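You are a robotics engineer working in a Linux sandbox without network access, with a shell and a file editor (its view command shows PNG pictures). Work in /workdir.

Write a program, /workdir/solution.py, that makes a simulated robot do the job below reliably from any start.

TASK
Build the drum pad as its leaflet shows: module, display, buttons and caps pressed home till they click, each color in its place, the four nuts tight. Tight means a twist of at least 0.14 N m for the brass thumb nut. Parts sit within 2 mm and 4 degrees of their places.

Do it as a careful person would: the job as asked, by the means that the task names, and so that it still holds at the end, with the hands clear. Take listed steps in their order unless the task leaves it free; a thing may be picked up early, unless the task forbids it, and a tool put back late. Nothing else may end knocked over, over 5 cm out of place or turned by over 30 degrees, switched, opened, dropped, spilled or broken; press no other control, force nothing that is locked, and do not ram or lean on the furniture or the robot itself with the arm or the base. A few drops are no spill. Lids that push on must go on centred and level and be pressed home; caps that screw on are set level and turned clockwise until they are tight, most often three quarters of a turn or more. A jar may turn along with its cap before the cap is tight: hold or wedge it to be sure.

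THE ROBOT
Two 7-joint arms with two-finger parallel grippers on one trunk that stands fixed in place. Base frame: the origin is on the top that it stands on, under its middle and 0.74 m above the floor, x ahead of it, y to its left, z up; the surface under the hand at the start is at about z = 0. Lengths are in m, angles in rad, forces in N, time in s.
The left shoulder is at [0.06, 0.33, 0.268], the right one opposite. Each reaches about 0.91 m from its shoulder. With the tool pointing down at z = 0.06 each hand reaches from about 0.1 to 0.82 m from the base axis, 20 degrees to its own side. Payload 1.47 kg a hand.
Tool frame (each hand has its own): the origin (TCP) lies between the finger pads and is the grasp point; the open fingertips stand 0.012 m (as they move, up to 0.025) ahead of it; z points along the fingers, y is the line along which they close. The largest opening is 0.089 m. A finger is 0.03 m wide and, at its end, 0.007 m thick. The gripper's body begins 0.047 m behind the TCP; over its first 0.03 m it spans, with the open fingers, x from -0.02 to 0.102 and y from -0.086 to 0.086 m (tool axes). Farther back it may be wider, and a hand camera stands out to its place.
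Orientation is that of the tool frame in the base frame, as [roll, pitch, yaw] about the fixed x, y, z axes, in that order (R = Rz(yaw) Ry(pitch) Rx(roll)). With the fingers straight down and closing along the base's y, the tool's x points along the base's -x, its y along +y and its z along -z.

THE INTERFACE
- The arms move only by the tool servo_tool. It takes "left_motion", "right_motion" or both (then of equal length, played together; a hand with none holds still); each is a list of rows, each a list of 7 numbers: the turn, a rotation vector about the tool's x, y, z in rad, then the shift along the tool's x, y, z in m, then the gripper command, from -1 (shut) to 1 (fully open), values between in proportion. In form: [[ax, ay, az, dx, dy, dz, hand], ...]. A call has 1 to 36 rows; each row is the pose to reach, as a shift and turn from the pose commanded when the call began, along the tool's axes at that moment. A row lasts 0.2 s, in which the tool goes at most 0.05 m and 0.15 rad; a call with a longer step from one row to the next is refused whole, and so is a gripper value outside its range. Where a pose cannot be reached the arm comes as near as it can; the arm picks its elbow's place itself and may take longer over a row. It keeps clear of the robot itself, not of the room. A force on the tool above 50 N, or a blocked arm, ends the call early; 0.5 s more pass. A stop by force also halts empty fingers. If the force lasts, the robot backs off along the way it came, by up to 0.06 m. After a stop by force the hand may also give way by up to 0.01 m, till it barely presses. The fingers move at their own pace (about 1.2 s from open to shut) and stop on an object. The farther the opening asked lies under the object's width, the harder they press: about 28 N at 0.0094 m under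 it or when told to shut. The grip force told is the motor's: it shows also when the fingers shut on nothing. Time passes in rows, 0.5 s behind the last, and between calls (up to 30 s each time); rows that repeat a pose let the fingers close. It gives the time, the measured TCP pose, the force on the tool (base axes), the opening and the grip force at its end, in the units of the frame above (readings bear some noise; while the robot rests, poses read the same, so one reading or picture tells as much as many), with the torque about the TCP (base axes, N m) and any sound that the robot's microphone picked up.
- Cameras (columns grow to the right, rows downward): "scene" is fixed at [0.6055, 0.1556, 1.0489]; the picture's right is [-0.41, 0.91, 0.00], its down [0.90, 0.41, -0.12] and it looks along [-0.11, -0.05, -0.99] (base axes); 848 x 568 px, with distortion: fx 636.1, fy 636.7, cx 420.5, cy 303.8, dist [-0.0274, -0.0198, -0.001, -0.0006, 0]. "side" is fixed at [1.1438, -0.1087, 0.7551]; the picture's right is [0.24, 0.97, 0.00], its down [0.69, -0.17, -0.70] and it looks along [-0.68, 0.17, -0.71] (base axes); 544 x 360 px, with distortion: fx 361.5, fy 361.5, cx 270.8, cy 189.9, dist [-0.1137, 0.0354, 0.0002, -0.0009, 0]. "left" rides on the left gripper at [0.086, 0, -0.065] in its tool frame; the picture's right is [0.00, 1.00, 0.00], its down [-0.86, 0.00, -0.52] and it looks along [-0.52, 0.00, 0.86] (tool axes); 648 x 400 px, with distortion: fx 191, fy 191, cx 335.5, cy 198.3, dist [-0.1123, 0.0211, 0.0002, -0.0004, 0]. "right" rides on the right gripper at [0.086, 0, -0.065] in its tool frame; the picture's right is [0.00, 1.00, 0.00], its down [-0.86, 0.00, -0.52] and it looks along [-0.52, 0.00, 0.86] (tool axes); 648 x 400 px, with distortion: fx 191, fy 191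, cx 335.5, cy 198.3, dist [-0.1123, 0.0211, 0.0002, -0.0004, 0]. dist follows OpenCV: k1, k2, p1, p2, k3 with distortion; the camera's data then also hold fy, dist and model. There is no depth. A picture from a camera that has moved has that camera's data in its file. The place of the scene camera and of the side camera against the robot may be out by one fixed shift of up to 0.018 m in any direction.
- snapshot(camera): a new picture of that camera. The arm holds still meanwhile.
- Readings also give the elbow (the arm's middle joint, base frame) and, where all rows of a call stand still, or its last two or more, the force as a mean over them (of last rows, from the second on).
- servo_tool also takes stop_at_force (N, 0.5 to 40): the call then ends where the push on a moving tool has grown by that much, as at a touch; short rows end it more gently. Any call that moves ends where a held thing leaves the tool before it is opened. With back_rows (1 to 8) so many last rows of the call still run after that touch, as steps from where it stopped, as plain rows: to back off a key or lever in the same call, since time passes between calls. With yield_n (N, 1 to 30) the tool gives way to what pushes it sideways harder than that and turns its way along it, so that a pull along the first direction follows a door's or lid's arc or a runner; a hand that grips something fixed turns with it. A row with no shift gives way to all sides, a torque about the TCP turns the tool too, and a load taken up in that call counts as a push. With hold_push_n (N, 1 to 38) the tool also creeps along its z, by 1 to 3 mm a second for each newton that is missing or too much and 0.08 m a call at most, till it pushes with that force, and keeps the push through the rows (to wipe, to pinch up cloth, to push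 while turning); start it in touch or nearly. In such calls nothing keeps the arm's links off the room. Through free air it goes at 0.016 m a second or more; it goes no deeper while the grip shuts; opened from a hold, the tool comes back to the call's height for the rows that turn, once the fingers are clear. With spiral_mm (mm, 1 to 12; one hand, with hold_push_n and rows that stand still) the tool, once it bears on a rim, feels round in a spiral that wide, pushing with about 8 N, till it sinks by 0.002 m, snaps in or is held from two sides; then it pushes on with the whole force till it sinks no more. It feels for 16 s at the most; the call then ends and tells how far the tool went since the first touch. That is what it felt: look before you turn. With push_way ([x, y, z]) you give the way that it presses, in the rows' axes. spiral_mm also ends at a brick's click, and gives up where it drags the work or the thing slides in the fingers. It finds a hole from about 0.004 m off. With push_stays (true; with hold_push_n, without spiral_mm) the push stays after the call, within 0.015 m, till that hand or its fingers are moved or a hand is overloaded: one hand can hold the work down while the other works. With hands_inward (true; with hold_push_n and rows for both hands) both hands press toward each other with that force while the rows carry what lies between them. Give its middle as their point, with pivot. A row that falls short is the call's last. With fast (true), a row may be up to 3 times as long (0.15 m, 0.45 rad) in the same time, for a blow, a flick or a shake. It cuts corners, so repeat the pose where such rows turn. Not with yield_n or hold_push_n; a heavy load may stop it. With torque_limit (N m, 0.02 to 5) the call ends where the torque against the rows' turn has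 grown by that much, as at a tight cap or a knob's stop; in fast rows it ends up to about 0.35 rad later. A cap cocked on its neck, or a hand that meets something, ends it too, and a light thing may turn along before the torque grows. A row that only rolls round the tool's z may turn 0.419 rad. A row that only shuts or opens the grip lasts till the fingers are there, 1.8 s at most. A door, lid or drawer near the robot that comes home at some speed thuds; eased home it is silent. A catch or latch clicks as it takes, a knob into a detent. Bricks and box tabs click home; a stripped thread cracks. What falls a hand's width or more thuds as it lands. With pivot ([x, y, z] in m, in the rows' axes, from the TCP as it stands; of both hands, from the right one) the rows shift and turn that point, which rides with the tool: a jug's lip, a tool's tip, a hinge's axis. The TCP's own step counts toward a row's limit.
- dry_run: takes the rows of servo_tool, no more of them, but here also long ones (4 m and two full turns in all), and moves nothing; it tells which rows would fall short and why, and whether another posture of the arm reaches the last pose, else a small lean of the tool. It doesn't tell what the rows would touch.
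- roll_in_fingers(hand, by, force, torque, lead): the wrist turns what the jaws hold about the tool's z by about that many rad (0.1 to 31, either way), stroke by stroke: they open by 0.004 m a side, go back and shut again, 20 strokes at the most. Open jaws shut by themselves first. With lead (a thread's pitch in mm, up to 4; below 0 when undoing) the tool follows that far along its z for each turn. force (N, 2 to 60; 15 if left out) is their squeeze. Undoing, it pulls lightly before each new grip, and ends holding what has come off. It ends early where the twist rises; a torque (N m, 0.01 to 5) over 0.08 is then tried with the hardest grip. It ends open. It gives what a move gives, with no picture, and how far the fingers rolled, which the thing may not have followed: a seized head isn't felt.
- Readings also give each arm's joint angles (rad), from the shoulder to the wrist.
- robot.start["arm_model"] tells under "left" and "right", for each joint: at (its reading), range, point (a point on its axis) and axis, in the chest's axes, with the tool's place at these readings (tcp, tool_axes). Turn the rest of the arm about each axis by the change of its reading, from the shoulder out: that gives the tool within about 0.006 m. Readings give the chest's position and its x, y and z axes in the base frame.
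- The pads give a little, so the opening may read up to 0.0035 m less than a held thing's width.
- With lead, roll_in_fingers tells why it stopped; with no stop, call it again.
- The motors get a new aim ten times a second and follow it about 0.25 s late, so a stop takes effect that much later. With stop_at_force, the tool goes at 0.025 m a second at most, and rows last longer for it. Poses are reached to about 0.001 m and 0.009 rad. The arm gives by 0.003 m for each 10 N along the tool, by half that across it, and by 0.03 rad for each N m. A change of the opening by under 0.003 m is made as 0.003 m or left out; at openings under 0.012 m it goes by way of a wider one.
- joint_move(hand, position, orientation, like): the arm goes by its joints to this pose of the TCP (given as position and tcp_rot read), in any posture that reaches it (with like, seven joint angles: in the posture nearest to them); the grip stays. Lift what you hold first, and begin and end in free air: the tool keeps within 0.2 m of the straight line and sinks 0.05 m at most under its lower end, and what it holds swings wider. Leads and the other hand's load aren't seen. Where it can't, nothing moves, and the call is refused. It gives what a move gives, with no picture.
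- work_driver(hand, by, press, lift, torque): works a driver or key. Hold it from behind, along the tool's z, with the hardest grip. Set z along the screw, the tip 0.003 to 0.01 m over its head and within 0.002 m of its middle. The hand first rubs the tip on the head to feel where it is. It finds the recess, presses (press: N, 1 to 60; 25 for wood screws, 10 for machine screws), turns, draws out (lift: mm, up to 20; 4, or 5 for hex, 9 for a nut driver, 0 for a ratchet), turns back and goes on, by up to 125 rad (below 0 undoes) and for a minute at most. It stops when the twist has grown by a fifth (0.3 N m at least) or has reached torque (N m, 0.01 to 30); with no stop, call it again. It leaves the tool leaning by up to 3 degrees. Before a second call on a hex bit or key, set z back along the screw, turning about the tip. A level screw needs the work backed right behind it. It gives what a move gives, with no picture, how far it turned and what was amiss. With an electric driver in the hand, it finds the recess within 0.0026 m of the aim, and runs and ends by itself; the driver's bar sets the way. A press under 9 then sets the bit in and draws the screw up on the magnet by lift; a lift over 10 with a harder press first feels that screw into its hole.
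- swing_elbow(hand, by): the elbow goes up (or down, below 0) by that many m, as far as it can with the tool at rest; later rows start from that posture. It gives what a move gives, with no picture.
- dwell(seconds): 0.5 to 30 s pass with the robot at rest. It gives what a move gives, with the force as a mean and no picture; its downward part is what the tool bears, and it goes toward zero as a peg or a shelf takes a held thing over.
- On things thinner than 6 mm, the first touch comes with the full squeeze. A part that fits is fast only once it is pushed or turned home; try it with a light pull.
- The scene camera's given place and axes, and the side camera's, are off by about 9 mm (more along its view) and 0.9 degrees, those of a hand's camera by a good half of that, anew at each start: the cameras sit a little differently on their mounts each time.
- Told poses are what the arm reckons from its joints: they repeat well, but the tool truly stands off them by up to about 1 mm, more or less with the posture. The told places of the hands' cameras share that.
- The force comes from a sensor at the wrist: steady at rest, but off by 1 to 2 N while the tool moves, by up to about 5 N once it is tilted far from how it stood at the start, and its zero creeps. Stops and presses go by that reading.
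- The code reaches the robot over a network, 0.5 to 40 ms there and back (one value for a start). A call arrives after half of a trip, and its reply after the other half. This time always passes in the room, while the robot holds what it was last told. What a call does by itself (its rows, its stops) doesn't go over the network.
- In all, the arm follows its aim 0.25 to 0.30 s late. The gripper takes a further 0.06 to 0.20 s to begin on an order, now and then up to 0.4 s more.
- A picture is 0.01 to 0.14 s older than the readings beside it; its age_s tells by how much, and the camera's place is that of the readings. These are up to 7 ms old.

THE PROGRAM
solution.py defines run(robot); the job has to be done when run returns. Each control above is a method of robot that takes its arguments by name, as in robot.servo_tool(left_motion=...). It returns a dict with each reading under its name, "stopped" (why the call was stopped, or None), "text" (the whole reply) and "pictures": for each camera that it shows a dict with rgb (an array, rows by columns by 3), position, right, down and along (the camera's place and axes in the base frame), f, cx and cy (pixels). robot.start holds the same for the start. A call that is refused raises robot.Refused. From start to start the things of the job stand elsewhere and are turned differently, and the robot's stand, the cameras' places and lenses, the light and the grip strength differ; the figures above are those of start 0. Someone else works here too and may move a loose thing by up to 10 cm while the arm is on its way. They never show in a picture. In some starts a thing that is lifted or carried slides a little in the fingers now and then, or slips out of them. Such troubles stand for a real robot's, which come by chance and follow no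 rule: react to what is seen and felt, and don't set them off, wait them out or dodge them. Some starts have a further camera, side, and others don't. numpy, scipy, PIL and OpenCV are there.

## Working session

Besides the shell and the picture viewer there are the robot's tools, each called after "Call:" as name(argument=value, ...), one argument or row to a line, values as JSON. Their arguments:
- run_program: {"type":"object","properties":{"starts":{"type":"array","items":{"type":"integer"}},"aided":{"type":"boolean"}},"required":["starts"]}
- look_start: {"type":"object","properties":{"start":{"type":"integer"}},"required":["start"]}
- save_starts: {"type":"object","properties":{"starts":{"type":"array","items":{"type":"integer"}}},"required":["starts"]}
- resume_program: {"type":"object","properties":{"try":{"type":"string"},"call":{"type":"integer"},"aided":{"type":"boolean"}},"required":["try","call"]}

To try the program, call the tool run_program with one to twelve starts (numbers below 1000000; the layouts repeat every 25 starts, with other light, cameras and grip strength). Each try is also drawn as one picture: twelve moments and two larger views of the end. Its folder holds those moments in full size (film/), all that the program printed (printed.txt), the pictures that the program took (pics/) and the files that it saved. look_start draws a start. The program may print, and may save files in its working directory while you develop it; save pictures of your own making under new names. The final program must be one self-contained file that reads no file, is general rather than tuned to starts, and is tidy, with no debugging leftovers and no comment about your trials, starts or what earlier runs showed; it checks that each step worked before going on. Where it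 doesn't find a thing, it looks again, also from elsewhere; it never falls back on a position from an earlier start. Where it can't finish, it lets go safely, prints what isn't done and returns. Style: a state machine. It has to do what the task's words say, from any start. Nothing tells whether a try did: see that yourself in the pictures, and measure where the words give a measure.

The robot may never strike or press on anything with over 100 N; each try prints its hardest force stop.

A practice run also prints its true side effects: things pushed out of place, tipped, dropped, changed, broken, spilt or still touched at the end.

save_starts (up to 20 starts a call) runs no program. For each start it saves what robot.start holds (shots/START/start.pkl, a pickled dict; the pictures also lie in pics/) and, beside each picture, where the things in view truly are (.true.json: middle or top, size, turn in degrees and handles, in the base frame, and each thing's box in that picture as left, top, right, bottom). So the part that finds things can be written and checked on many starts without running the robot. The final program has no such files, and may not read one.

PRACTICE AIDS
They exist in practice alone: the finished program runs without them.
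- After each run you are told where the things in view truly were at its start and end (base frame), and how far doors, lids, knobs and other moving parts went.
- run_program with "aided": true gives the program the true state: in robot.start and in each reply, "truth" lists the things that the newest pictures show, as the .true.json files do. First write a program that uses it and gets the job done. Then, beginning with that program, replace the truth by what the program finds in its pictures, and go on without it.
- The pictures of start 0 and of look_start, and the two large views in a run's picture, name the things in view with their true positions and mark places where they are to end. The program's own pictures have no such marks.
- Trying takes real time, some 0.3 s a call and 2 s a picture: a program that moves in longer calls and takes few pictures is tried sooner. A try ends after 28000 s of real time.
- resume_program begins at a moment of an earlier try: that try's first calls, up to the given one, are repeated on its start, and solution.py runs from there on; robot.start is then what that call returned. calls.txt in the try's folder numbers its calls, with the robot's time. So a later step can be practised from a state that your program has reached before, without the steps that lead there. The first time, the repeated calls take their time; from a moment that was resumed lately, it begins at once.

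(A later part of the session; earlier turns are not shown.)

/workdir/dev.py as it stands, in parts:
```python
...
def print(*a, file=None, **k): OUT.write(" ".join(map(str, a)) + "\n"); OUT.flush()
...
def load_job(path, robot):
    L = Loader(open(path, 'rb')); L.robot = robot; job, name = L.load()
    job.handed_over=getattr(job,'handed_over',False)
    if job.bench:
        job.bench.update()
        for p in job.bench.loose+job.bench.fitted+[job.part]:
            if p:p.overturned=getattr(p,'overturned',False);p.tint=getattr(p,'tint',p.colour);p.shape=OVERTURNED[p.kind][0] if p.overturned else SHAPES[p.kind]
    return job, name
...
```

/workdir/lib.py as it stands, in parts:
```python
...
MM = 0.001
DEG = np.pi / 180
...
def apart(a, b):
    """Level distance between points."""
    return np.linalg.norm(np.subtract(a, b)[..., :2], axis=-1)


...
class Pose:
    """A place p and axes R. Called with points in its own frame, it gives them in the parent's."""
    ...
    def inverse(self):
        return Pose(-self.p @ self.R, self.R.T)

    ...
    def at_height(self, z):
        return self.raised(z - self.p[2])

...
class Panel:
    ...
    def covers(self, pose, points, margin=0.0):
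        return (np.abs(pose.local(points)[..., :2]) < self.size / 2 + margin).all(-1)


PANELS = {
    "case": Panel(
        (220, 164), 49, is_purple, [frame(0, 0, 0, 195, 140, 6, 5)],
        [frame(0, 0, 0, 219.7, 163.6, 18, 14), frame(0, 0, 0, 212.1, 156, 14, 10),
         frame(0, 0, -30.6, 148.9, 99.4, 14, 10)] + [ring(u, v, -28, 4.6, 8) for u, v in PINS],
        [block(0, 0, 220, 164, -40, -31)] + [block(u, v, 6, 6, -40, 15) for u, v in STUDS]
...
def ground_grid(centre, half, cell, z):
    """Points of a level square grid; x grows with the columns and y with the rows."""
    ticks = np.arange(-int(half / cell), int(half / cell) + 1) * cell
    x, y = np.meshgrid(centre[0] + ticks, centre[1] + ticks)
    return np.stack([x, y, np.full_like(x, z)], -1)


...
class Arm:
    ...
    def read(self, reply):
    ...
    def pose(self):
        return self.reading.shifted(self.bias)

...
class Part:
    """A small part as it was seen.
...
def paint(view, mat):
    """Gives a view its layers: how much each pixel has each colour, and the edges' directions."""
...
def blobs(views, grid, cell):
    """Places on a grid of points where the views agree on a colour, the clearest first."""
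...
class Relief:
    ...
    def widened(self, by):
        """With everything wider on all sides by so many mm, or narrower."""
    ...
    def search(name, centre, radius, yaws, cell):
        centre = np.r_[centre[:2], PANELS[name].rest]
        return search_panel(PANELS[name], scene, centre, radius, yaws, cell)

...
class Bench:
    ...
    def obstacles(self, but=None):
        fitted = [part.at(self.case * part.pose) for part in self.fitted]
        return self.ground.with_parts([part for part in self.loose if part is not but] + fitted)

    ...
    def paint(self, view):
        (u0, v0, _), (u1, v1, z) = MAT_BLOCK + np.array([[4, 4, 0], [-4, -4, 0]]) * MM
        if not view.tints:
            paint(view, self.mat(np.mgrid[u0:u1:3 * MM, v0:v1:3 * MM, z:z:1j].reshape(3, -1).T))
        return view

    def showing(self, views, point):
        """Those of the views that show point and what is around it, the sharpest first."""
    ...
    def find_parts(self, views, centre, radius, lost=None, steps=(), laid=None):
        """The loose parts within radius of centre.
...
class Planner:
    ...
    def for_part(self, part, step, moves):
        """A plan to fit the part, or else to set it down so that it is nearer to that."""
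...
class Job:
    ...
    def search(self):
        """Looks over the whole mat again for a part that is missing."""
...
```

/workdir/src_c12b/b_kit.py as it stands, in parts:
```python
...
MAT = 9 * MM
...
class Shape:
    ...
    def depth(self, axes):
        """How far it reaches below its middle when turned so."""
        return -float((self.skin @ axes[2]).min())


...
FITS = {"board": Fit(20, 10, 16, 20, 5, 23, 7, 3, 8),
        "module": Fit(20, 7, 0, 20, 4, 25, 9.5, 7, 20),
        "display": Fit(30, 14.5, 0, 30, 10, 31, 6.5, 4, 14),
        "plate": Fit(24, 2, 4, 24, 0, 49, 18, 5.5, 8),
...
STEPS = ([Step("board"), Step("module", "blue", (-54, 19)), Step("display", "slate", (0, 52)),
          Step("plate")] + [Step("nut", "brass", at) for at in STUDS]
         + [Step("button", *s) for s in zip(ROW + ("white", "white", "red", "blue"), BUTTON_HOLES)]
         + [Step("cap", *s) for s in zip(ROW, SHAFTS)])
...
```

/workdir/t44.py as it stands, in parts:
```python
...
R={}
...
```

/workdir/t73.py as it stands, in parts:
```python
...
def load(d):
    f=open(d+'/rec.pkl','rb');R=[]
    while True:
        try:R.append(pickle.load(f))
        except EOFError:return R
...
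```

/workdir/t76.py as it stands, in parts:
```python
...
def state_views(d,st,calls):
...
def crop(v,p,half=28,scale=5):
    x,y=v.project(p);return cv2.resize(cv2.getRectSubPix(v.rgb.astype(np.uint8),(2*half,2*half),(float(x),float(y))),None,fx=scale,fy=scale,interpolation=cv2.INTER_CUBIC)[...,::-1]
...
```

Call:
run_program(
  starts=[50,51,54,56,59,63,67,52,55,60],
  aided=true,
)

```text
start 50: the program ran to its end; ended at 564 s after 313 calls; force stops 0; side effects: none; picture: runs/032_start50/film.png
truly, at the start (base frame, m): encoder board middle [0.193, 0.158, 0.045], turned 135.0 degrees; face plate middle [0.619, -0.244, 0.025], turned 135.0 degrees; controller module middle [0.569, 0.014, 0.016], turned -129.0 degrees; round display middle [0.578, -0.081, 0.019], turned -94.0 degrees; brass thumb nut middle [0.575, 0.09, 0.016], turned 166.0 degrees; brass thumb nut middle [0.673, -0.135, 0.016], turned 174.0 degrees; brass thumb nut middle [0.722, -0.038, 0.009], turned 141.0 degrees; brass thumb nut middle [0.351, 0.115, 0.016], turned 29.0 degrees; arcade button middle [0.294, 0.271, 0.023], turned 53.0 degrees; arcade button middle [0.34, 0.346, 0.018], turned 27.0 degrees; arcade button middle [0.223, 0.315, 0.028], turned 135.0 degrees; arcade button middle [0.376, 0.277, 0.023], turned 177.0 degrees; arcade button middle [0.269, 0.361, 0.028], turned 135.0 degrees; arcade button middle [0.415, 0.186, 0.023], turned -24.0 degrees; arcade button middle [0.336, 0.17, 0.023], turned -62.0 degrees; arcade button middle [0.478, 0.154, 0.023], turned -94.0 degrees
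truly, at the end (base frame, m): encoder board middle [0.421, -0.017, 0.045], turned 135.0 degrees; face plate middle [0.619, -0.244, 0.025], turned 135.0 degrees; controller module middle [0.446, -0.068, 0.032], turned 135.0 degrees; round display middle [0.495, 0.102, 0.019], turned 19.0 degrees; brass thumb nut middle [0.575, 0.09, 0.016], turned 166.0 degrees; brass thumb nut middle [0.673, -0.135, 0.016], turned 174.0 degrees; brass thumb nut middle [0.722, -0.038, 0.009], turned 141.0 degrees; brass thumb nut middle [0.351, 0.115, 0.016], turned 29.0 degrees; arcade button middle [0.292, 0.273, 0.023], turned 113.0 degrees; arcade button middle [0.34, 0.345, 0.018], turned 21.0 degrees; arcade button middle [0.223, 0.315, 0.028], turned 135.0 degrees; arcade button middle [0.376, 0.274, 0.023], turned -118.0 degrees; arcade button middle [0.269, 0.361, 0.028], turned 135.0 degrees; arcade button middle [0.414, 0.183, 0.023], turned -89.0 degrees; arcade button middle [0.333, 0.169, 0.023], turned -127.0 degrees; arcade button middle [0.475, 0.154, 0.023], turned -159.0 degrees

start 51: the program ran to its end; ended at 443 s after 241 calls; force stops 0; side effects: none; picture: runs/032_start51/film.png
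truly, at the start (base frame, m): encoder board middle [0.448, 0.275, 0.045], turned 90.0 degrees; face plate middle [0.465, -0.31, 0.025], turned 90.0 degrees; controller module middle [0.592, -0.224, 0.016], turned 166.0 degrees; round display middle [0.653, 0.244, 0.019], turned 85.0 degrees; brass thumb nut middle [0.564, -0.149, 0.016], turned -66.0 degrees; brass thumb nut middle [0.597, -0.03, 0.016], turned -107.0 degrees; brass thumb nut middle [0.616, 0.046, 0.016], turned -165.0 degrees; brass thumb nut middle [0.607, -0.087, 0.016], turned -76.0 degrees; arcade button middle [0.685, 0.043, 0.018], turned 24.0 degrees; arcade button middle [0.645, 0.305, 0.028], turned 90.0 degrees; arcade button middle [0.58, 0.365, 0.028], turned 90.0 degrees; arcade button middle [0.573, 0.23, 0.022], turned -174.0 degrees; arcade button middle [0.635, 0.359, 0.023], turned 132.0 degrees; arcade button middle [0.58, 0.305, 0.028], turned 90.0 degrees; arcade button middle [0.69, -0.014, 0.017], turned 18.0 degrees; arcade button middle [0.502, 0.157, 0.023], turned 88.0 degrees
truly, at the end (base frame, m): encoder board middle [0.485, -0.011, 0.045], turned 90.0 degrees; face plate middle [0.465, -0.31, 0.025], turned 90.0 degrees; controller module middle [0.466, -0.065, 0.033], turned 90.0 degrees; round display middle [0.503, 0.351, 0.019], turned -172.0 degrees; brass thumb nut middle [0.564, -0.149, 0.016], turned -66.0 degrees; brass thumb nut middle [0.597, -0.03, 0.016], turned -107.0 degrees; brass thumb nut middle [0.616, 0.046, 0.016], turned -165.0 degrees; brass thumb nut middle [0.607, -0.087, 0.016], turned -76.0 degrees; arcade button middle [0.686, 0.042, 0.018], turned 21.0 degrees; arcade button middle [0.645, 0.305, 0.028], turned 90.0 degrees;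 arcade button middle [0.58, 0.365, 0.028], turned 90.0 degrees; arcade button middle [0.573, 0.229, 0.022], turned -174.0 degrees; arcade button middle [0.635, 0.359, 0.023], turned 132.0 degrees; arcade button middle [0.58, 0.305, 0.028], turned 90.0 degrees; arcade button middle [0.689, -0.015, 0.017], turned 8.0 degrees; arcade button middle [0.502, 0.157, 0.023], turned 88.0 degrees

start 54: the program ran to its end; ended at 722 s after 388 calls; force stops 0; side effects: none; picture: runs/032_start54/film.png
truly, at the start (base frame, m): encoder board middle [0.448, 0.175, 0.045], turned 90.0 degrees; face plate middle [0.465, -0.41, 0.025], turned 90.0 degrees; controller module middle [0.63, -0.24, 0.016], turned 90.0 degrees; round display middle [0.608, -0.034, 0.019], turned -113.0 degrees; brass thumb nut middle [0.687, -0.311, 0.009], turned -86.0 degrees; brass thumb nut middle [0.574, -0.313, 0.016], turned -100.0 degrees; brass thumb nut middle [0.604, -0.141, 0.016], turned 74.0 degrees; brass thumb nut middle [0.588, -0.253, 0.016], turned -168.0 degrees; arcade button middle [0.553, 0.077, 0.023], turned 59.0 degrees; arcade button middle [0.667, 0.152, 0.022], turned 41.0 degrees; arcade button middle [0.555, 0.273, 0.023], turned 22.0 degrees; arcade button middle [0.634, 0.064, 0.023], turned -72.0 degrees; arcade button middle [0.645, 0.265, 0.028], turned 90.0 degrees; arcade button middle [0.547, 0.179, 0.023], turned 145.0 degrees; arcade button middle [0.67, -0.033, 0.022], turned 50.0 degrees; arcade button middle [0.611, 0.117, 0.023], turned -81.0 degrees
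truly, at the end (base frame, m): encoder board middle [0.485, -0.11, 0.045], turned 90.0 degrees; face plate middle [0.465, -0.41, 0.025], turned 90.0 degrees; controller module middle [0.467, -0.164, 0.033], turned 90.0 degrees; round display middle [0.497, 0.021, 0.019], turned -136.0 degrees; brass thumb nut middle [0.687, -0.311, 0.009], turned -86.0 degrees; brass thumb nut middle [0.574, -0.313, 0.016], turned -100.0 degrees; brass thumb nut middle [0.604, -0.141, 0.016], turned 74.0 degrees; brass thumb nut middle [0.588, -0.253, 0.016], turned -168.0 degrees; arcade button middle [0.553, 0.077, 0.023], turned 59.0 degrees; arcade button middle [0.667, 0.152, 0.022], turned 41.0 degrees; arcade button middle [0.555, 0.273, 0.023], turned 22.0 degrees; arcade button middle [0.634, 0.064, 0.023], turned -72.0 degrees; arcade button middle [0.645, 0.265, 0.028], turned 90.0 degrees; arcade button middle [0.547, 0.179, 0.023], turned 145.0 degrees; arcade button middle [0.67, -0.033, 0.022], turned 50.0 degrees; arcade button middle [0.611, 0.117, 0.023], turned -81.0 degrees

start 56: the program ran to its end; ended at 650 s after 386 calls; force stops 0; side effects: none; picture: runs/032_start56/film.png
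truly, at the start (base frame, m): encoder board middle [0.448, 0.175, 0.045], turned 90.0 degrees; face plate middle [0.465, -0.41, 0.025], turned 90.0 degrees; controller module middle [0.633, 0.036, 0.016], turned -33.0 degrees; round display middle [0.548, -0.264, 0.019], turned -26.0 degrees; brass thumb nut middle [0.618, -0.25, 0.016], turned -4.0 degrees; brass thumb nut middle [0.626, -0.091, 0.016], turned -23.0 degrees; brass thumb nut middle [0.491, 0.035, 0.016], turned -94.0 degrees; brass thumb nut middle [0.591, -0.174, 0.016], turned 10.0 degrees; arcade button middle [0.542, 0.038, 0.023], turned -84.0 degrees; arcade button middle [0.63, 0.202, 0.023], turned -77.0 degrees; arcade button middle [0.58, 0.265, 0.028], turned 90.0 degrees; arcade button middle [0.652, 0.098, 0.023], turned -7.0 degrees; arcade button middle [0.645, 0.265, 0.028], turned 90.0 degrees; arcade button middle [0.606, -0.023, 0.023], turned 111.0 degrees; arcade button middle [0.567, 0.164, 0.023], turned 82.0 degrees; arcade button middle [0.645, 0.145, 0.028], turned 90.0 degrees
truly, at the end (base frame, m): encoder board middle [0.485, -0.11, 0.045], turned 90.0 degrees; face plate middle [0.465, -0.41, 0.025], turned 90.0 degrees; controller module middle [0.612, -0.249, 0.016], turned 44.0 degrees; round display middle [0.627, -0.275, 0.019], turned -33.0 degrees; brass thumb nut middle [0.435, 0.07, 0.016], turned 11.0 degrees; brass thumb nut middle [0.626, -0.091, 0.016], turned -23.0 degrees; brass thumb nut middle [0.491, 0.035, 0.016], turned -94.0 degrees; brass thumb nut middle [0.591, -0.174, 0.016], turned 10.0 degrees; arcade button middle [0.54, 0.038, 0.022], turned -144.0 degrees; arcade button middle [0.633, 0.203, 0.022], turned -16.0 degrees; arcade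 button middle [0.58, 0.265, 0.028], turned 90.0 degrees; arcade button middle [0.652, 0.094, 0.023], turned -72.0 degrees; arcade button middle [0.645, 0.265, 0.028], turned 90.0 degrees; arcade button middle [0.603, -0.024, 0.023], turned 176.0 degrees; arcade button middle [0.564, 0.165, 0.023], turned 148.0 degrees; arcade button middle [0.645, 0.145, 0.028], turned 90.0 degrees

start 59: the program ran to its end; ended at 484 s after 271 calls; force stops 0; side effects: none; picture: runs/032_start59/film.png
truly, at the start (base frame, m): encoder board middle [0.193, 0.158, 0.045], turned 135.0 degrees; face plate middle [0.619, -0.244, 0.025], turned 135.0 degrees; controller module middle [0.664, -0.019, 0.016], turned -138.0 degrees; round display middle [0.435, 0.196, 0.019], turned -59.0 degrees; brass thumb nut middle [0.657, -0.107, 0.016], turned 8.0 degrees; brass thumb nut middle [0.721, -0.073, 0.016], turned 46.0 degrees; brass thumb nut middle [0.517, 0.113, 0.016], turned 135.0 degrees; brass thumb nut middle [0.322, 0.089, 0.016], turned -149.0 degrees; arcade button middle [0.307, 0.23, 0.028], turned 135.0 degrees; arcade button middle [0.337, 0.371, 0.013], turned 60.0 degrees; arcade button middle [0.223, 0.315, 0.028], turned 135.0 degrees; arcade button middle [0.346, 0.12, 0.023], turned -76.0 degrees; arcade button middle [0.288, 0.366, 0.022], turned -23.0 degrees; arcade button middle [0.378, 0.253, 0.023], turned -18.0 degrees; arcade button middle [0.339, 0.183, 0.023], turned -41.0 degrees; arcade button middle [0.387, 0.157, 0.023], turned -10.0 degrees
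truly, at the end (base frame, m): encoder board middle [0.421, -0.018, 0.045], turned 135.0 degrees; face plate middle [0.619, -0.244, 0.025], turned 135.0 degrees; controller module middle [0.446, -0.069, 0.033], turned 135.0 degrees; round display middle [0.384, -0.055, 0.041], turned 136.0 degrees; brass thumb nut middle [0.657, -0.106, 0.016], turned 8.0 degrees; brass thumb nut middle [0.721, -0.073, 0.016], turned 46.0 degrees; brass thumb nut middle [0.517, 0.113, 0.016], turned 135.0 degrees; brass thumb nut middle [0.323, 0.089, 0.016], turned -149.0 degrees; arcade button middle [0.308, 0.23, 0.028], turned 135.0 degrees; arcade button middle [0.337, 0.371, 0.013], turned 60.0 degrees; arcade button middle [0.223, 0.315, 0.028], turned 135.0 degrees; arcade button middle [0.346, 0.12, 0.023], turned -76.0 degrees; arcade button middle [0.289, 0.366, 0.022], turned -23.0 degrees; arcade button middle [0.378, 0.253, 0.023], turned -18.0 degrees; arcade button middle [0.339, 0.183, 0.023], turned -41.0 degrees; arcade button middle [0.388, 0.157, 0.023], turned -10.0 degrees

start 63: the program ran to its end; ended at 601 s after 347 calls; force stops 0; side effects: none; picture: runs/032_start63/film.png
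truly, at the start (base frame, m): encoder board middle [0.448, 0.075, 0.045], turned 90.0 degrees; face plate middle [0.465, -0.51, 0.025], turned 90.0 degrees; controller module middle [0.597, -0.295, 0.016], turned 89.0 degrees; round display middle [0.601, -0.095, 0.019], turned -43.0 degrees; brass thumb nut middle [0.554, -0.361, 0.016], turned -81.0 degrees; brass thumb nut middle [0.496, -0.374, 0.016], turned 96.0 degrees; brass thumb nut middle [0.606, -0.233, 0.016], turned 14.0 degrees; brass thumb nut middle [0.659, -0.345, 0.016], turned -79.0 degrees; arcade button middle [0.462, -0.063, 0.022], turned -153.0 degrees; arcade button middle [0.662, -0.19, 0.022], turned 152.0 degrees; arcade button middle [0.58, 0.165, 0.028], turned 90.0 degrees; arcade button middle [0.645, -0.015, 0.028], turned 90.0 degrees; arcade button middle [0.627, 0.18, 0.023], turned 91.0 degrees; arcade button middle [0.58, 0.105, 0.028], turned 90.0 degrees; arcade button middle [0.563, 0.019, 0.023], turned -127.0 degrees; arcade button middle [0.651, -0.074, 0.023], turned -153.0 degrees
truly, at the end (base frame, m): encoder board middle [0.485, -0.21, 0.045], turned 90.0 degrees; face plate middle [0.465, -0.51, 0.025], turned 90.0 degrees; controller module middle [0.364, -0.03, 0.014], turned 38.0 degrees; round display middle [0.433, -0.21, 0.041], turned 90.0 degrees; brass thumb nut middle [0.554, -0.361, 0.016], turned -81.0 degrees; brass thumb nut middle [0.496, -0.374, 0.016], turned 96.0 degrees; brass thumb nut middle [0.606, -0.233, 0.016], turned 14.0 degrees; brass thumb nut middle [0.659, -0.345, 0.016], turned -79.0 degrees; arcade button middle [0.462, -0.063, 0.022], turned -153.0 degrees; arcade button middle [0.662, -0.19, 0.022], turned 152.0 degrees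; arcade button middle [0.58, 0.165, 0.028], turned 90.0 degrees; arcade button middle [0.645, -0.015, 0.028], turned 90.0 degrees; arcade button middle [0.627, 0.18, 0.023], turned 91.0 degrees; arcade button middle [0.58, 0.105, 0.028], turned 90.0 degrees; arcade button middle [0.563, 0.019, 0.023], turned -127.0 degrees; arcade button middle [0.651, -0.075, 0.023], turned -153.0 degrees

start 67: the program ran to its end; ended at 520 s after 290 calls; force stops 0; side effects: pad key2 on the floor; picture: runs/032_start67/film.png
truly, at the start (base frame, m): encoder board middle [0.448, 0.175, 0.045], turned 90.0 degrees; face plate middle [0.465, -0.41, 0.025], turned 90.0 degrees; controller module middle [0.658, -0.211, 0.016], turned 175.0 degrees; round display middle [0.584, 0.037, 0.019], turned -145.0 degrees; brass thumb nut middle [0.537, 0.038, 0.016], turned -26.0 degrees; brass thumb nut middle [0.705, -0.383, 0.007], turned 20.0 degrees; brass thumb nut middle [0.631, -0.301, 0.016], turned -39.0 degrees; brass thumb nut middle [0.567, 0.084, 0.016], turned 155.0 degrees; arcade button middle [0.557, 0.148, 0.023], turned -17.0 degrees; arcade button middle [0.643, 0.015, 0.022], turned 59.0 degrees; arcade button middle [0.565, 0.264, 0.023], turned -34.0 degrees; arcade button middle [0.698, -0.157, 0.013], turned -29.0 degrees; arcade button middle [0.651, 0.221, 0.023], turned -97.0 degrees; arcade button middle [0.626, -0.042, 0.023], turned 43.0 degrees; arcade button middle [0.469, 0.048, 0.023], turned -85.0 degrees; arcade button middle [0.669, 0.08, 0.021], turned -96.0 degrees
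truly, at the end (base frame, m): encoder board middle [0.485, -0.111, 0.045], turned 90.0 degrees; face plate middle [0.465, -0.41, 0.025], turned 90.0 degrees; controller module middle [0.467, -0.165, 0.033], turned 90.0 degrees; round display middle [0.433, -0.111, 0.041], turned 91.0 degrees; brass thumb nut middle [0.537, 0.038, 0.016], turned -26.0 degrees; brass thumb nut middle [0.705, -0.383, 0.007], turned 20.0 degrees; brass thumb nut middle [0.631, -0.301, 0.016], turned -39.0 degrees; brass thumb nut middle [0.567, 0.084, 0.016], turned 155.0 degrees; arcade button middle [0.557, 0.148, 0.023], turned -17.0 degrees; arcade button middle [0.643, 0.015, 0.022], turned 59.0 degrees; arcade button middle [0.806, 0.295, -0.715], turned -107.0 degrees; arcade button middle [0.698, -0.157, 0.013], turned -29.0 degrees; arcade button middle [0.652, 0.207, 0.023], turned -91.0 degrees; arcade button middle [0.626, -0.042, 0.023], turned 43.0 degrees; arcade button middle [0.484, 0.05, 0.023], turned 0.0 degrees; arcade button middle [0.669, 0.08, 0.021], turned -96.0 degrees

start 52: the program ran to its end; ended at 693 s after 375 calls; force stops 0; side effects: none; picture: runs/032_start52/film.png
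truly, at the start (base frame, m): encoder board middle [0.193, 0.087, 0.045], turned 135.0 degrees; face plate middle [0.619, -0.315, 0.025], turned 135.0 degrees; controller module middle [0.528, -0.209, 0.016], turned -133.0 degrees; round display middle [0.663, -0.045, 0.015], turned 73.0 degrees; brass thumb nut middle [0.65, -0.144, 0.016], turned 130.0 degrees; brass thumb nut middle [0.612, -0.103, 0.016], turned -19.0 degrees; brass thumb nut middle [0.454, 0.065, 0.016], turned -151.0 degrees; brass thumb nut middle [0.484, 0.167, 0.007], turned -117.0 degrees; arcade button middle [0.315, 0.107, 0.022], turned 84.0 degrees; arcade button middle [0.311, 0.247, 0.028], turned 135.0 degrees; arcade button middle [0.223, 0.244, 0.028], turned 135.0 degrees; arcade button middle [0.603, -0.013, 0.022], turned 70.0 degrees; arcade button middle [0.269, 0.29, 0.028], turned 135.0 degrees; arcade button middle [0.286, 0.201, 0.023], turned 24.0 degrees; arcade button middle [0.34, 0.046, 0.022], turned -78.0 degrees; arcade button middle [0.372, 0.183, 0.023], turned 179.0 degrees
truly, at the end (base frame, m): encoder board middle [0.422, -0.088, 0.045], turned 135.0 degrees; face plate middle [0.619, -0.315, 0.025], turned 135.0 degrees; controller module middle [0.446, -0.14, 0.032], turned 135.0 degrees; round display middle [0.571, -0.063, 0.019], turned 60.0 degrees; brass thumb nut middle [0.65, -0.143, 0.016], turned 131.0 degrees; brass thumb nut middle [0.612, -0.103, 0.016], turned -19.0 degrees; brass thumb nut middle [0.454, 0.065, 0.016], turned -151.0 degrees; brass thumb nut middle [0.484, 0.167, 0.007], turned -117.0 degrees; arcade button middle [0.315, 0.107, 0.023], turned 83.0 degrees; arcade button middle [0.311, 0.248, 0.028], turned 135.0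 degrees; arcade button middle [0.223, 0.244, 0.028], turned 135.0 degrees; arcade button middle [0.603, -0.013, 0.023], turned 71.0 degrees; arcade button middle [0.269, 0.29, 0.028], turned 135.0 degrees; arcade button middle [0.286, 0.201, 0.023], turned 24.0 degrees; arcade button middle [0.34, 0.046, 0.023], turned -78.0 degrees; arcade button middle [0.372, 0.183, 0.023], turned 179.0 degrees

start 55: the program ran to its end; ended at 400 s after 230 calls; force stops 0; side effects: none; picture: runs/032_start55/film.png
truly, at the start (base frame, m): encoder board middle [0.448, 0.175, 0.045], turned 90.0 degrees; face plate middle [0.465, -0.41, 0.025], turned 90.0 degrees; controller module middle [0.615, -0.26, 0.016], turned -70.0 degrees; round display middle [0.623, 0.136, 0.019], turned -66.0 degrees; brass thumb nut middle [0.667, -0.22, 0.016], turned 114.0 degrees; brass thumb nut middle [0.594, -0.154, 0.016], turned -66.0 degrees; brass thumb nut middle [0.549, 0.027, 0.016], turned 137.0 degrees; brass thumb nut middle [0.619, -0.077, 0.016], turned 37.0 degrees; arcade button middle [0.636, 0.072, 0.022], turned -34.0 degrees; arcade button middle [0.617, -0.035, 0.022], turned -51.0 degrees; arcade button middle [0.58, 0.265, 0.028], turned 90.0 degrees; arcade button middle [0.477, 0.049, 0.023], turned 16.0 degrees; arcade button middle [0.658, 0.267, 0.023], turned 160.0 degrees; arcade button middle [0.614, 0.195, 0.023], turned -40.0 degrees; arcade button middle [0.556, 0.076, 0.023], turned -166.0 degrees; arcade button middle [0.686, -0.018, 0.017], turned 28.0 degrees
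truly, at the end (base frame, m): encoder board middle [0.485, -0.11, 0.045], turned 90.0 degrees; face plate middle [0.465, -0.41, 0.025], turned 90.0 degrees; controller module middle [0.467, -0.164, 0.033], turned 90.0 degrees; round display middle [0.433, -0.111, 0.041], turned 91.0 degrees; brass thumb nut middle [0.667, -0.22, 0.016], turned 114.0 degrees; brass thumb nut middle [0.594, -0.154, 0.016], turned -66.0 degrees; brass thumb nut middle [0.549, 0.027, 0.016], turned 137.0 degrees; brass thumb nut middle [0.619, -0.077, 0.016], turned 37.0 degrees; arcade button middle [0.636, 0.072, 0.023], turned -34.0 degrees; arcade button middle [0.617, -0.035, 0.023], turned -52.0 degrees; arcade button middle [0.58, 0.265, 0.028], turned 90.0 degrees; arcade button middle [0.478, 0.049, 0.023], turned 16.0 degrees; arcade button middle [0.659, 0.267, 0.023], turned 160.0 degrees; arcade button middle [0.614, 0.195, 0.023], turned -40.0 degrees; arcade button middle [0.556, 0.076, 0.023], turned -166.0 degrees; arcade button middle [0.686, -0.018, 0.017], turned 25.0 degrees

start 60: the program ran to its end; ended at 758 s after 429 calls; force stops 0; side effects: none; picture: runs/032_start60/film.png
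truly, at the start (base frame, m): encoder board middle [0.448, 0.275, 0.045], turned 90.0 degrees; face plate middle [0.465, -0.31, 0.025], turned 90.0 degrees; controller module middle [0.682, -0.142, 0.014], turned -158.0 degrees; round display middle [0.481, -0.153, 0.019], turned 131.0 degrees; brass thumb nut middle [0.666, -0.185, 0.016], turned -76.0 degrees; brass thumb nut middle [0.592, -0.225, 0.016], turned -169.0 degrees; brass thumb nut middle [0.603, -0.005, 0.016], turned 141.0 degrees; brass thumb nut middle [0.614, 0.093, 0.016], turned 175.0 degrees; arcade button middle [0.576, 0.207, 0.022], turned 37.0 degrees; arcade button middle [0.645, 0.305, 0.028], turned 90.0 degrees; arcade button middle [0.58, 0.365, 0.028], turned 90.0 degrees; arcade button middle [0.555, 0.137, 0.023], turned 31.0 degrees; arcade button middle [0.645, 0.365, 0.028], turned 90.0 degrees; arcade button middle [0.58, 0.305, 0.028], turned 90.0 degrees; arcade button middle [0.641, 0.159, 0.023], turned -104.0 degrees; arcade button middle [0.657, 0.063, 0.023], turned -128.0 degrees
truly, at the end (base frame, m): encoder board middle [0.485, -0.009, 0.045], turned 90.0 degrees; face plate middle [0.465, -0.31, 0.025], turned 90.0 degrees; controller module middle [0.603, -0.3, 0.016], turned -115.0 degrees; round display middle [0.572, -0.281, 0.019], turned 133.0 degrees; brass thumb nut middle [0.666, -0.185, 0.016], turned -76.0 degrees; brass thumb nut middle [0.592, -0.225, 0.016], turned -169.0 degrees; brass thumb nut middle [0.603, -0.005, 0.016], turned 141.0 degrees; brass thumb nut middle [0.614, 0.093, 0.016], turned 175.0 degrees; arcade button middle [0.577, 0.207, 0.022], turned 37.0 degrees; arcade button middle [0.645, 0.305, 0.028], turned 90.0 degrees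; arcade button middle [0.58, 0.365, 0.028], turned 90.0 degrees; arcade button middle [0.555, 0.137, 0.023], turned 31.0 degrees; arcade button middle [0.645, 0.365, 0.028], turned 90.0 degrees; arcade button middle [0.58, 0.305, 0.028], turned 90.0 degrees; arcade button middle [0.641, 0.159, 0.023], turned -104.0 degrees; arcade button middle [0.657, 0.063, 0.023], turned -128.0 degrees
```

```bash
cd /workdir; cat > sm4 <<'E'
for d in runs/$1_start*; do echo $d; grep -E "^STATE|part sc|SETBACK|DROP|SKIPPED|Traceback|Error" $d/out.txt | python3 -c "
import sys,re
o=[]
for l in sys.stdin:
    w=l.split()
    if w[0]=='STATE':
        n=w[1]
        if w[3] in('search','set_down','fit_part','finish'):o.append(w[3][:4])
    elif w[0]=='part':
        m=re.search(r'tilt (\d+) (.*?)(ERR.*tilt [\d.]+/(\d+).*)?$',l.strip());o.append('[%s %s/%s %s]'%(n,m[1],m[4],re.sub(r' R.*','',m[2]).replace('stage ','').replace('pick','').replace('put','')))
    elif w[0]=='DROP':o.append('\n  DROP '+w[1][:3]+' '+''.join(re.findall(r'\], (\d+),',l)))
    elif w[0]=='SETBACK':o.append('!'+' '.join(w[7:])[:24].replace('there is ','').replace('the fingers ','')+'!')
    else:o.append(l.strip()[:30])
print(' '.join(o))"; done
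E
chmod +x sm4; ./sm4 032 | cut -c1-900
```

```text
runs/032_start50
[#59 0/0 l FIT c1.2 (l0 r0) (l0] 
  DROP dis 180 !no way to take ! !no way to take ! !no way to take ! !no way to take ! !no way to take ! !no way to take ! !no way to take ! !no way to take ! !no way to take ! fini SKIPPED the slate display at ( [#218 0/0 l FIT c1.6 (l0 r0) (l0] 
  DROP mod 90 [#237 89/90 l c10.4 (l-14 r0) (l69] [#251 89/90 l c10.4 (l-14 r0) (l69] set_ [#276 0/0 r FIT c0.9 (l0 r0) (l0] 
  DROP mod 0 [#290 0/0 r FIT c0.8 (l0 r0) (l0] fit_
runs/032_start51
[#54 0/0 l FIT c0.4 (l0 r0) (l0] 
  DROP dis 180 !no way to take ! !no way to take ! !no way to take ! !no way to take ! !no way to take ! !no way to take ! !no way to take ! !no way to take ! !no way to take ! fini SKIPPED the slate display at ( [#196 0/0 r FIT c1.1 (l0 r0) (l0] 
  DROP mod 0 [#207 0/0 r FIT c0.6 (l0 r0) (l0] 
  DROP mod 0 [#222 0/0 r FIT c0.7 (l0 r0) (l0] fit_
runs/032_start52
[#71 22/23 l c6.3 (l-7 r-5) (l14] set_ [#87 0/0 r FIT c1.0 (l0 r0) (l0] 
  DROP dis 180 [#104 179/180 r FIT c1.0 (l0 r0) (l0] !no way to take ! !no way to take ! !no way to take ! !no way to take ! !no way to take ! !no way to take ! !no way to take ! !no way to take ! !no way to take ! fini SKIPPED the slate display at ( [#265 0/0 r FIT c1.9 (l0 r0) (l0] 
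  DROP mod 90 [#279 89/90 l c14.1 (l-14 r0) (l70] [#294 90/90 r c26.2 (l0 r0) (l0] set_ [#319 90/90 l c10.8 (l-14 r0) (l70] set_ [#344 0/0 r FIT c1.0 (l0 r0) (l0] 
  DROP mod 0 [#356 0/0 r FIT c1.0 (l0 r0) (l0] fit_
runs/032_start54
[#56 0/0 r FIT c0.9 (l0 r0) (l0] 
  DROP dis 180 !no way to take ! sear !it is nowhere to be seen! sear !it is nowhere to be seen! sear !it is nowhere to be seen! sear !it is nowhere to be seen! sear !it is nowhere to be seen! sear !it is nowhere to be seen! sear !it is nowhere to be seen! sear !it is nowhere to be seen! fini SKIPPED the slate display at ( [#337 0/0 r FIT c0.5 (l0 r0) (l0] 
  DROP mod 0 [#351 0/0 r FIT c3.8 (l0 r0) (l0] 
  DROP mod 0 [#362 0/0 r FIT c3.7 (l0 r0) (l0] fit_
runs/032_start55
[#55 0/0 l FIT c1.1 (l0 r0) (l0] 
  DROP dis 90 [#69 90/90 l FIT c1.1 (l0 r0) (l0] [#87 90/90 l c10.6 (l-14 r0) (l70] set_ [#109 0/0 l FIT c1.1 (l0 r0) (l0] 
  DROP dis 90 [#120 89/90 r c8.0 (l-14 r0) (l69] [#130 89/90 r c7.9 (l-14 r0) (l69] set_ [#154 0/0 l FIT c1.3 (l0 r0) (l0] fit_ [#184 0/0 r FIT c1.0 (l0 r0) (l0] 
  DROP mod 0 [#199 0/0 r FIT c1.0 (l0 r0) (l0] 
  DROP mod 0 [#210 0/0 r FIT c0.7 (l0 r0) (l0] fit_
runs/032_start56
[#60 0/0 r FIT c0.9 (l0 r0) (l0] 
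  DROP dis 180 [#74 0/None r c5.8 (l0 r0) (l0] set_ [#92 0/0 r c6.1 (l0 r0) (l0] set_ !no way to take ! !no way to take ! !no way to take ! !no way to take ! !no way to take ! !no way to take ! !no way to take ! !no way to take ! !no way to take ! fini SKIPPED the slate display at ( [#259 0/0 r FIT c1.1 (l0 r0) (l0] 
  DROP mod 0 [#272 0/0 r FIT c0.7 (l0 r0) (l0] !met somethin! [#284 0/0 r FIT c0.7 (l0 r0) (l0] !met somethin! [#294 0/0 r FIT c0.7 (l0 r0) (l0] !met somethin! [#306 0/0 r FIT c0.6 (l0 r0) (l0] !met somethin! [#319 0/0 r FIT c0.7 (l0 r0) (l0] !met somethin! [#329 0/0 r FIT c0.7 (l0 r0) (l0] !met somethin! [#343 0/0 r FIT c0.6 (l0 r0) (l0] !met somethin! [#359 0/0 r FIT c0.7 (l0 r0) (l0] !met somethin! [#371 0/0 r FIT c0.7 (l0 r0) (l0] !met somethin! fini
runs/032_start59
[#62 0/0 l FIT c1.4 (l0 r0) (l0] !didn't close! [#76 0/0 l FIT c1.4 (l0 r0) (l0] [#93 0/0 r FIT c1.2 (l0 r0) (l0] 
  DROP dis 0 [#106 0/0 r FIT c1.4 (l0 r0) (l0] [#116 0/0 r FIT c1.1 (l0 r0) (l0] 
  DROP dis 90 [#130 89/90 r c28.5 (l11 r-15) (l12] [#145 90/90 r c28.0 (l11 r-15) (l11] set_ [#166 89/90 r c11.2 (l-14 r0) (l70] set_ [#186 0/0 r c12.5 (l54 r0) (l54] set_ [#198 0/0 r FIT c3.9 (l0 r0) (l0] fit_ [#219 0/0 l FIT c1.6 (l0 r0) (l0] 
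  DROP mod 0 [#235 0/0 r FIT c1.0 (l0 r0) (l0] 
  DROP mod 0 [#252 0/0 r FIT c0.9 (l0 r0) (l0] fit_
runs/032_start60
sear [#89 0/0 l c5.6 (l0 r0) (l0] set_ [#104 0/0 r FIT c0.5 (l0 r0) (l0] 
  DROP dis 180 !no way to take ! !no way to take ! !no way to take ! !no way to take ! !no way to take ! !no way to take ! !no way to take ! !no way to take ! !no way to take ! fini SKIPPED the slate display at ( [#268 14/17 r c9.5 (l11 r2) (l26] set_ [#286 0/0 r FIT c0.8 (l0 r0) (l0] 
  DROP mod 0 [#303 0/0 r FIT c0.8 (l0 r0) (l0] 
  DROP mod 0 [#314 0/0 r FIT c0.9 (l0 r0) (l0] !met somethin! [#324 0/0 r FIT c0.9 (l0 r0) (l0] !met somethin! [#337 0/0 r FIT c0.9 (l0 r0) (l0] !met somethin! [#352 0/0 r FIT c0.9 (l0 r0) (l0] !met somethin! [#366 0/0 r FIT c0.9 (l0 r0) (l0] !met somethin! [#378 0/0 r FIT c0.9 (l0 r0) (l0] !met somethin! [#390 0/0 r FIT c0.9 (l0 r0) (l0] !met somethin! [#404 0/0 r FIT c0.9 (l0 r0) (l0] !met somethin! [#414 0/0 r FIT c0.9 (l0 r0) (l0] !met somethin! fini
runs/032_start63
[#59 0/0 l FIT c0.9 (l0 r0) (l0] 
  DROP dis 46 [#75 46/46 l c7.7 (l24 r0) (l69] [#86 46/46 l c7.8 (l24 r0) (l69] set_ [#110 0/0 l FIT c1.4 (l0 r0) (l0] 
  DROP dis 0 [#121 0/0 l FIT c1.4 (l0 r0) (l0] [#131 0/0 l FIT c1.2 (l0 r0) (l0] fit_ [#152 0/0 r c8.2 (l0 r0) (l0] set_ [#168 0/0 r FIT c1.9 (l0 r0) (l0] 
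  DROP mod 0 [#182 0/0 r FIT c2.9 (l0 r0) (l0] 
  DROP mod 162 !no way to take ! !no way to take ! !no way to take ! !no way to take ! !no way to take ! !no way to take ! !no way to take ! !no way to take ! !no way to take ! fini
runs/032_start67
[#58 0/0 l c5.3 (l0 r0) (l0] set_ [#70 0/0 r FIT c0.7 (l0 r0) (l0] 
  DROP dis 90 [#85 90/90 r FIT c0.7 (l0 r0) (l0] [#98 90/90 l c26.7 (l0 r15) (l0] set_ [#118 90/90 r c10.9 (l-14 r0) (l70] set_ [#142 0/0 l FIT c1.3 (l0 r0) (l0] 
  DROP dis 46 sear [#191 46/46 l c6.0 (l0 r0) (l46] set_ [#212 0/0 l FIT c1.1 (l0 r0) (l0] fit_ [#233 0/0 r FIT c1.6 (l0 r0) (l0] 
  DROP mod 0 [#257 0/0 r FIT c1.0 (l0 r0) (l0] 
  DROP mod 0 [#268 0/0 r FIT c0.8 (l0 r0) (l0] fit_
```

```bash
cd /workdir && grep -h "Setback" runs/02[67]_start*/printed.txt | sed 's/.*: //' | sort | uniq -c; grep -h "^Setback" runs/028_start*/out.txt runs/030_start*/out.txt | sed 's/.*: //' | sort | uniq -c; cat > t96.py <<'E'
exec(open('t90.py').read().split("\nif __name__")[0])
rng=np.random.default_rng(1);R={}
for s in sys.argv[1:]:
    d='runs/032_start'+s;r0=pickle.load(open(d+'/rec.pkl','rb'))
    class Rb: start=r0[2]
    st=sorted((f for f in os.listdir(d+'/st') if 'inspect' in f),key=lambda f:int(f.split('_')[0]))[0]
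    job,_=load_job(d+'/st/'+st,Rb);B=job.bench
    for kind,tilt in (('display',180),('module',180),('module',90),('display',90)):
        step=next(s for s in STEPS if s.kind==kind);old=next((p for p in B.loose if p.kind==kind),None)
        if not old:continue
        B.loose.remove(old);rel=B.obstacles();n=0
        while n<4:
            p=B.mat((rng.uniform(-.38,.38),rng.uniform(-.17,.05),0))
            if (abs(rel.widened(28)(p)-MAT)>MM):continue
            n+=1;A=Rotation.from_euler('ZXZ',[rng.uniform(0,7),tilt*DEG,0]).as_matrix();part=Part(kind,step.colour,Pose(p,A),True);part.pose=part.pose.at_height(MAT+part.shape.depth(A))
            B.loose.append(part);plan=job.planner.for_part(part,step,0);B.loose.remove(part)
            R.setdefault((kind,tilt),[]).append(int((plan.put*plan.pick.inverse()*part.pose).tilt/DEG) if plan else None)
        B.loose.append(old)
for k in R:print(k,R[k])
E
sed -i 's/"display": Fit(30, 14.5, 0, 30/"display": Fit(30, 13, 7.5, 30/' src/b_kit.py; ./build.sh dev.py e4.py; export OMP_NUM_THREADS=1; python3 t96.py 50 51 > o1.txt 2>&1 & python3 t96.py 54 63; wait; cat o1.txt
```

```text
      2 it doesn't go in.
      4 it doesn't sit in the fingers as it should.
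      8 it is nowhere to be seen.
     16 it left the fingers.
      2 the fingers didn't close on it as they should.
      1 the fingers met something on their way down.
      1 the right camera's pictures don't agree.
      9 there is no way to take it.
      1 it doesn't click home.
      1 it doesn't go in.
      3 it doesn't show as it should in the fingers.
      5 it doesn't sit in the fingers as it should.
     11 it is nowhere to be seen.
      9 it left the fingers.
      4 the fingers didn't close on it as they should.
      3 the fingers met something on their way down.
      5 the plate doesn't show where it was.
      3 there is no way to take it.
('display', 180) [94, 94, 94, 94, 94, 94, 94, 94]
('module', 180) [None, None, None, None, None, None, None, None]
('module', 90) [5, 5, 12, 12, 89, 5, 90, 5]
('display', 90) [5, 5, 90, 89, 5, 5, 5, 5]
('display', 180) [94, 94, 94, 94, 94, 94, 94, 94]
('module', 180) [None, None, None, None, None, None, None, None]
('module', 90) [5, 12, 90, None, 90, 5, 89, 89]
('display', 90) [5, 12, 5, 5, 90, 5, 5, 5]
```

```bash
cd /workdir && sed -i 's/"module": Fit(20, 7, 0, 20/"module": Fit(20, 6, 9, 20/' src/b_kit.py; ./build.sh dev.py e4.py; export OMP_NUM_THREADS=1; python3 t96.py 50 51 > o1.txt 2>&1 & python3 t96.py 54 63; wait; cat o1.txt; grep -n "STATE\|DROP" runs/032_start54/out.txt | sed -n 5,14p;  grep -n "STATE\|DROP" runs/032_start67/out.txt | sed -n 9,30p
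```

```text
('display', 180) [94, 94, 94, 94, 94, 94, 94, 94]
('module', 180) [101, 94, 94, 94, 94, 94, 94, 94]
('module', 90) [5, 5, 12, 12, 89, 5, 90, 5]
('display', 90) [5, 5, 90, 89, 5, 5, 5, 5]
('display', 180) [94, 94, 94, 94, 94, 94, 94, 94]
('module', 180) [94, 94, 94, 94, 94, 94, 94, 94]
('module', 90) [5, 12, 90, None, 90, 5, 89, 89]
('display', 90) [5, 12, 5, 5, 90, 5, 5, 5]
92:STATE #68 111.1 take_part the slate display at (0, 52) wall 334
100:DROP display [([0.497, 0.021, 0.019], 180, -136.0)]
101:STATE #75 124.6 inspect the slate display at (0, 52) wall 353
120:STATE #91 149.2 recover the slate display at (0, 52) wall 412
124:STATE #94 158.2 search the slate display at (0, 52) wall 418
153:STATE #120 182.3 recover the slate display at (0, 52) wall 612
157:STATE #123 217.3 search the slate display at (0, 52) wall 637
187:STATE #150 240.1 recover the slate display at (0, 52) wall 858
191:STATE #153 275.9 search the slate display at (0, 52) wall 884
220:STATE #179 299.2 recover the slate display at (0, 52) wall 1027
115:DROP display [([0.449, 0.096, 0.024], 90, 93.0)]
116:STATE #85 147.7 inspect the slate display at (0, 52) wall 370
131:STATE #98 167.7 inspect the slate display at (0, 52) wall 408
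145:STATE #110 193.3 take_part the slate display at (0, 52) wall 446
149:STATE #113 203.9 set_down the slate display at (0, 52) wall 457
155:STATE #118 212.1 inspect the slate display at (0, 52) wall 470
170:STATE #131 235.5 take_part the slate display at (0, 52) wall 508
174:STATE #134 246.0 set_down the slate display at (0, 52) wall 517
183:STATE #142 258.4 inspect the slate display at (0, 52) wall 537
190:STATE #147 267.7 take_part the slate display at (0, 52) wall 555
198:DROP display [([0.547, 0.242, 0.021], 46, -6.0)]
199:STATE #154 289.7 inspect the slate display at (0, 52) wall 580
210:STATE #164 303.4 search the slate display at (0, 52) wall 599
238:STATE #191 328.1 inspect the slate display at (0, 52) wall 798
250:STATE #201 375.4 take_part the slate display at (0, 52) wall 852
254:STATE #204 386.1 set_down the slate display at (0, 52) wall 863
263:STATE #212 399.6 inspect the slate display at (0, 52) wall 882
269:STATE #216 404.0 take_part the slate display at (0, 52) wall 892
273:STATE #219 414.0 fit_part the slate display at (0, 52) wall 903
293:STATE #232 428.8 press the slate display at (0, 52) wall 937
295:STATE #233 429.8 inspect the blue module at (-54, 19) wall 938
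308:STATE #244 445.8 take_part the blue module at (-54, 19) wall 958
```

```bash
cd /workdir && cat > t97.py <<'E'
exec(open('t90.py').read().split("\nif __name__")[0])
T=[]
for d,st,a,b,p in (('runs/032_start54','75_inspect.pkl',75,91,[.497,.021,.019]),('runs/032_start67','154_inspect.pkl',154,164,[0.547, 0.242, 0.021])):
    job,V=state_views(d,st,range(a,b+1));B=job.bench;V=[B.paint(v) for v in V];p=np.array(p)
    tr=[t for v in V for t in v.truth if 'display' in t['name']];print(tr[0]['centre'],tr[0]['tilt'],job.part.pose.p);p=np.array(tr[0]['centre'])
    row=[crop(v,p,40,3) for v in V][:5];T.append(np.hstack(row+[0*row[0]]*(5-len(row))))
    for vs in (V[:2],V[2:4],V):
        grid = ground_grid(p, .05, 3 * MM, 0);grid[..., 2] = B.ground.widened(-4)(grid) + 9 * MM
        print([(round(float(r),2),c,((q-p)/MM).round()[:2].tolist(),len(B.showing(vs,q)),round(float(B.ground(q)),3),[n for n,pose in B.panels.items() if PANELS[n].covers(pose,q,4*MM)]) for r,c,q in blobs(vs,grid,3*MM) if apart(q,p)<.02])
        f=B.find_parts(vs,p,.05,'slate',[job.step]);print('   ',[(x.kind,x.colour,round(float(x.score),2),int(x.pose.tilt/DEG),((x.pose.p-p)/MM).round().tolist()) for x in f])
cv2.imwrite('v/a.png',np.vstack(T))
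E
OMP_NUM_THREADS=1 python3 t97.py
```

```text
[0.497, 0.021, 0.019] 180 [0.4843207 0.0708039 0.019    ]
[(0.63, 'blue', [6.0, -6.0], 1, 0.009, []), (0.59, 'slate', [9.0, 0.0], 1, 0.009, []), (0.52, 'white', [-3.0, 0.0], 1, 0.009, []), (0.46, 'slate', [-9.0, 9.0], 1, 0.009, []), (0.42, 'blue', [-9.0, 9.0], 1, 0.009, []), (0.3, 'white', [9.0, -15.0], 1, 0.009, [])]
    []
[(0.69, 'slate', [3.0, 12.0], 2, 0.009, []), (0.38, 'blue', [-6.0, 12.0], 2, 0.009, []), (0.23, 'blue', [9.0, -3.0], 1, 0.009, [])]
    []
[(0.49, 'slate', [-6.0, 9.0], 5, 0.009, []), (0.4, 'slate', [0.0, -9.0], 4, 0.009, []), (0.4, 'blue', [6.0, -6.0], 4, 0.009, []), (0.32, 'blue', [-9.0, 9.0], 5, 0.009, []), (0.22, 'white', [15.0, -9.0], 4, 0.009, [])]
    [('display', 'slate', 0.38, 179, [-0.0, 1.0, -0.0])]
[0.547, 0.242, 0.021] 46 [0.46002113 0.27926174 0.019     ]
[(0.73, 'slate', [0.0, 6.0], 0, 0.009, []), (0.52, 'blue', [-9.0, -3.0], 1, 0.009, []), (0.48, 'brass', [6.0, -9.0], 1, 0.009, [])]
    []
[(0.71, 'slate', [6.0, 0.0], 2, 0.009, []), (0.63, 'blue', [9.0, -3.0], 2, 0.009, [])]
    [('display', 'slate', 0.7, 45, [0.0, -0.0, -1.0])]
[(0.71, 'slate', [-3.0, 6.0], 3, 0.009, []), (0.43, 'blue', [-9.0, 0.0], 3, 0.009, []), (0.38, 'blue', [9.0, -3.0], 3, 0.009, [])]
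    [('display', 'slate', 0.7, 46, [0.0, -0.0, -1.0])]
```

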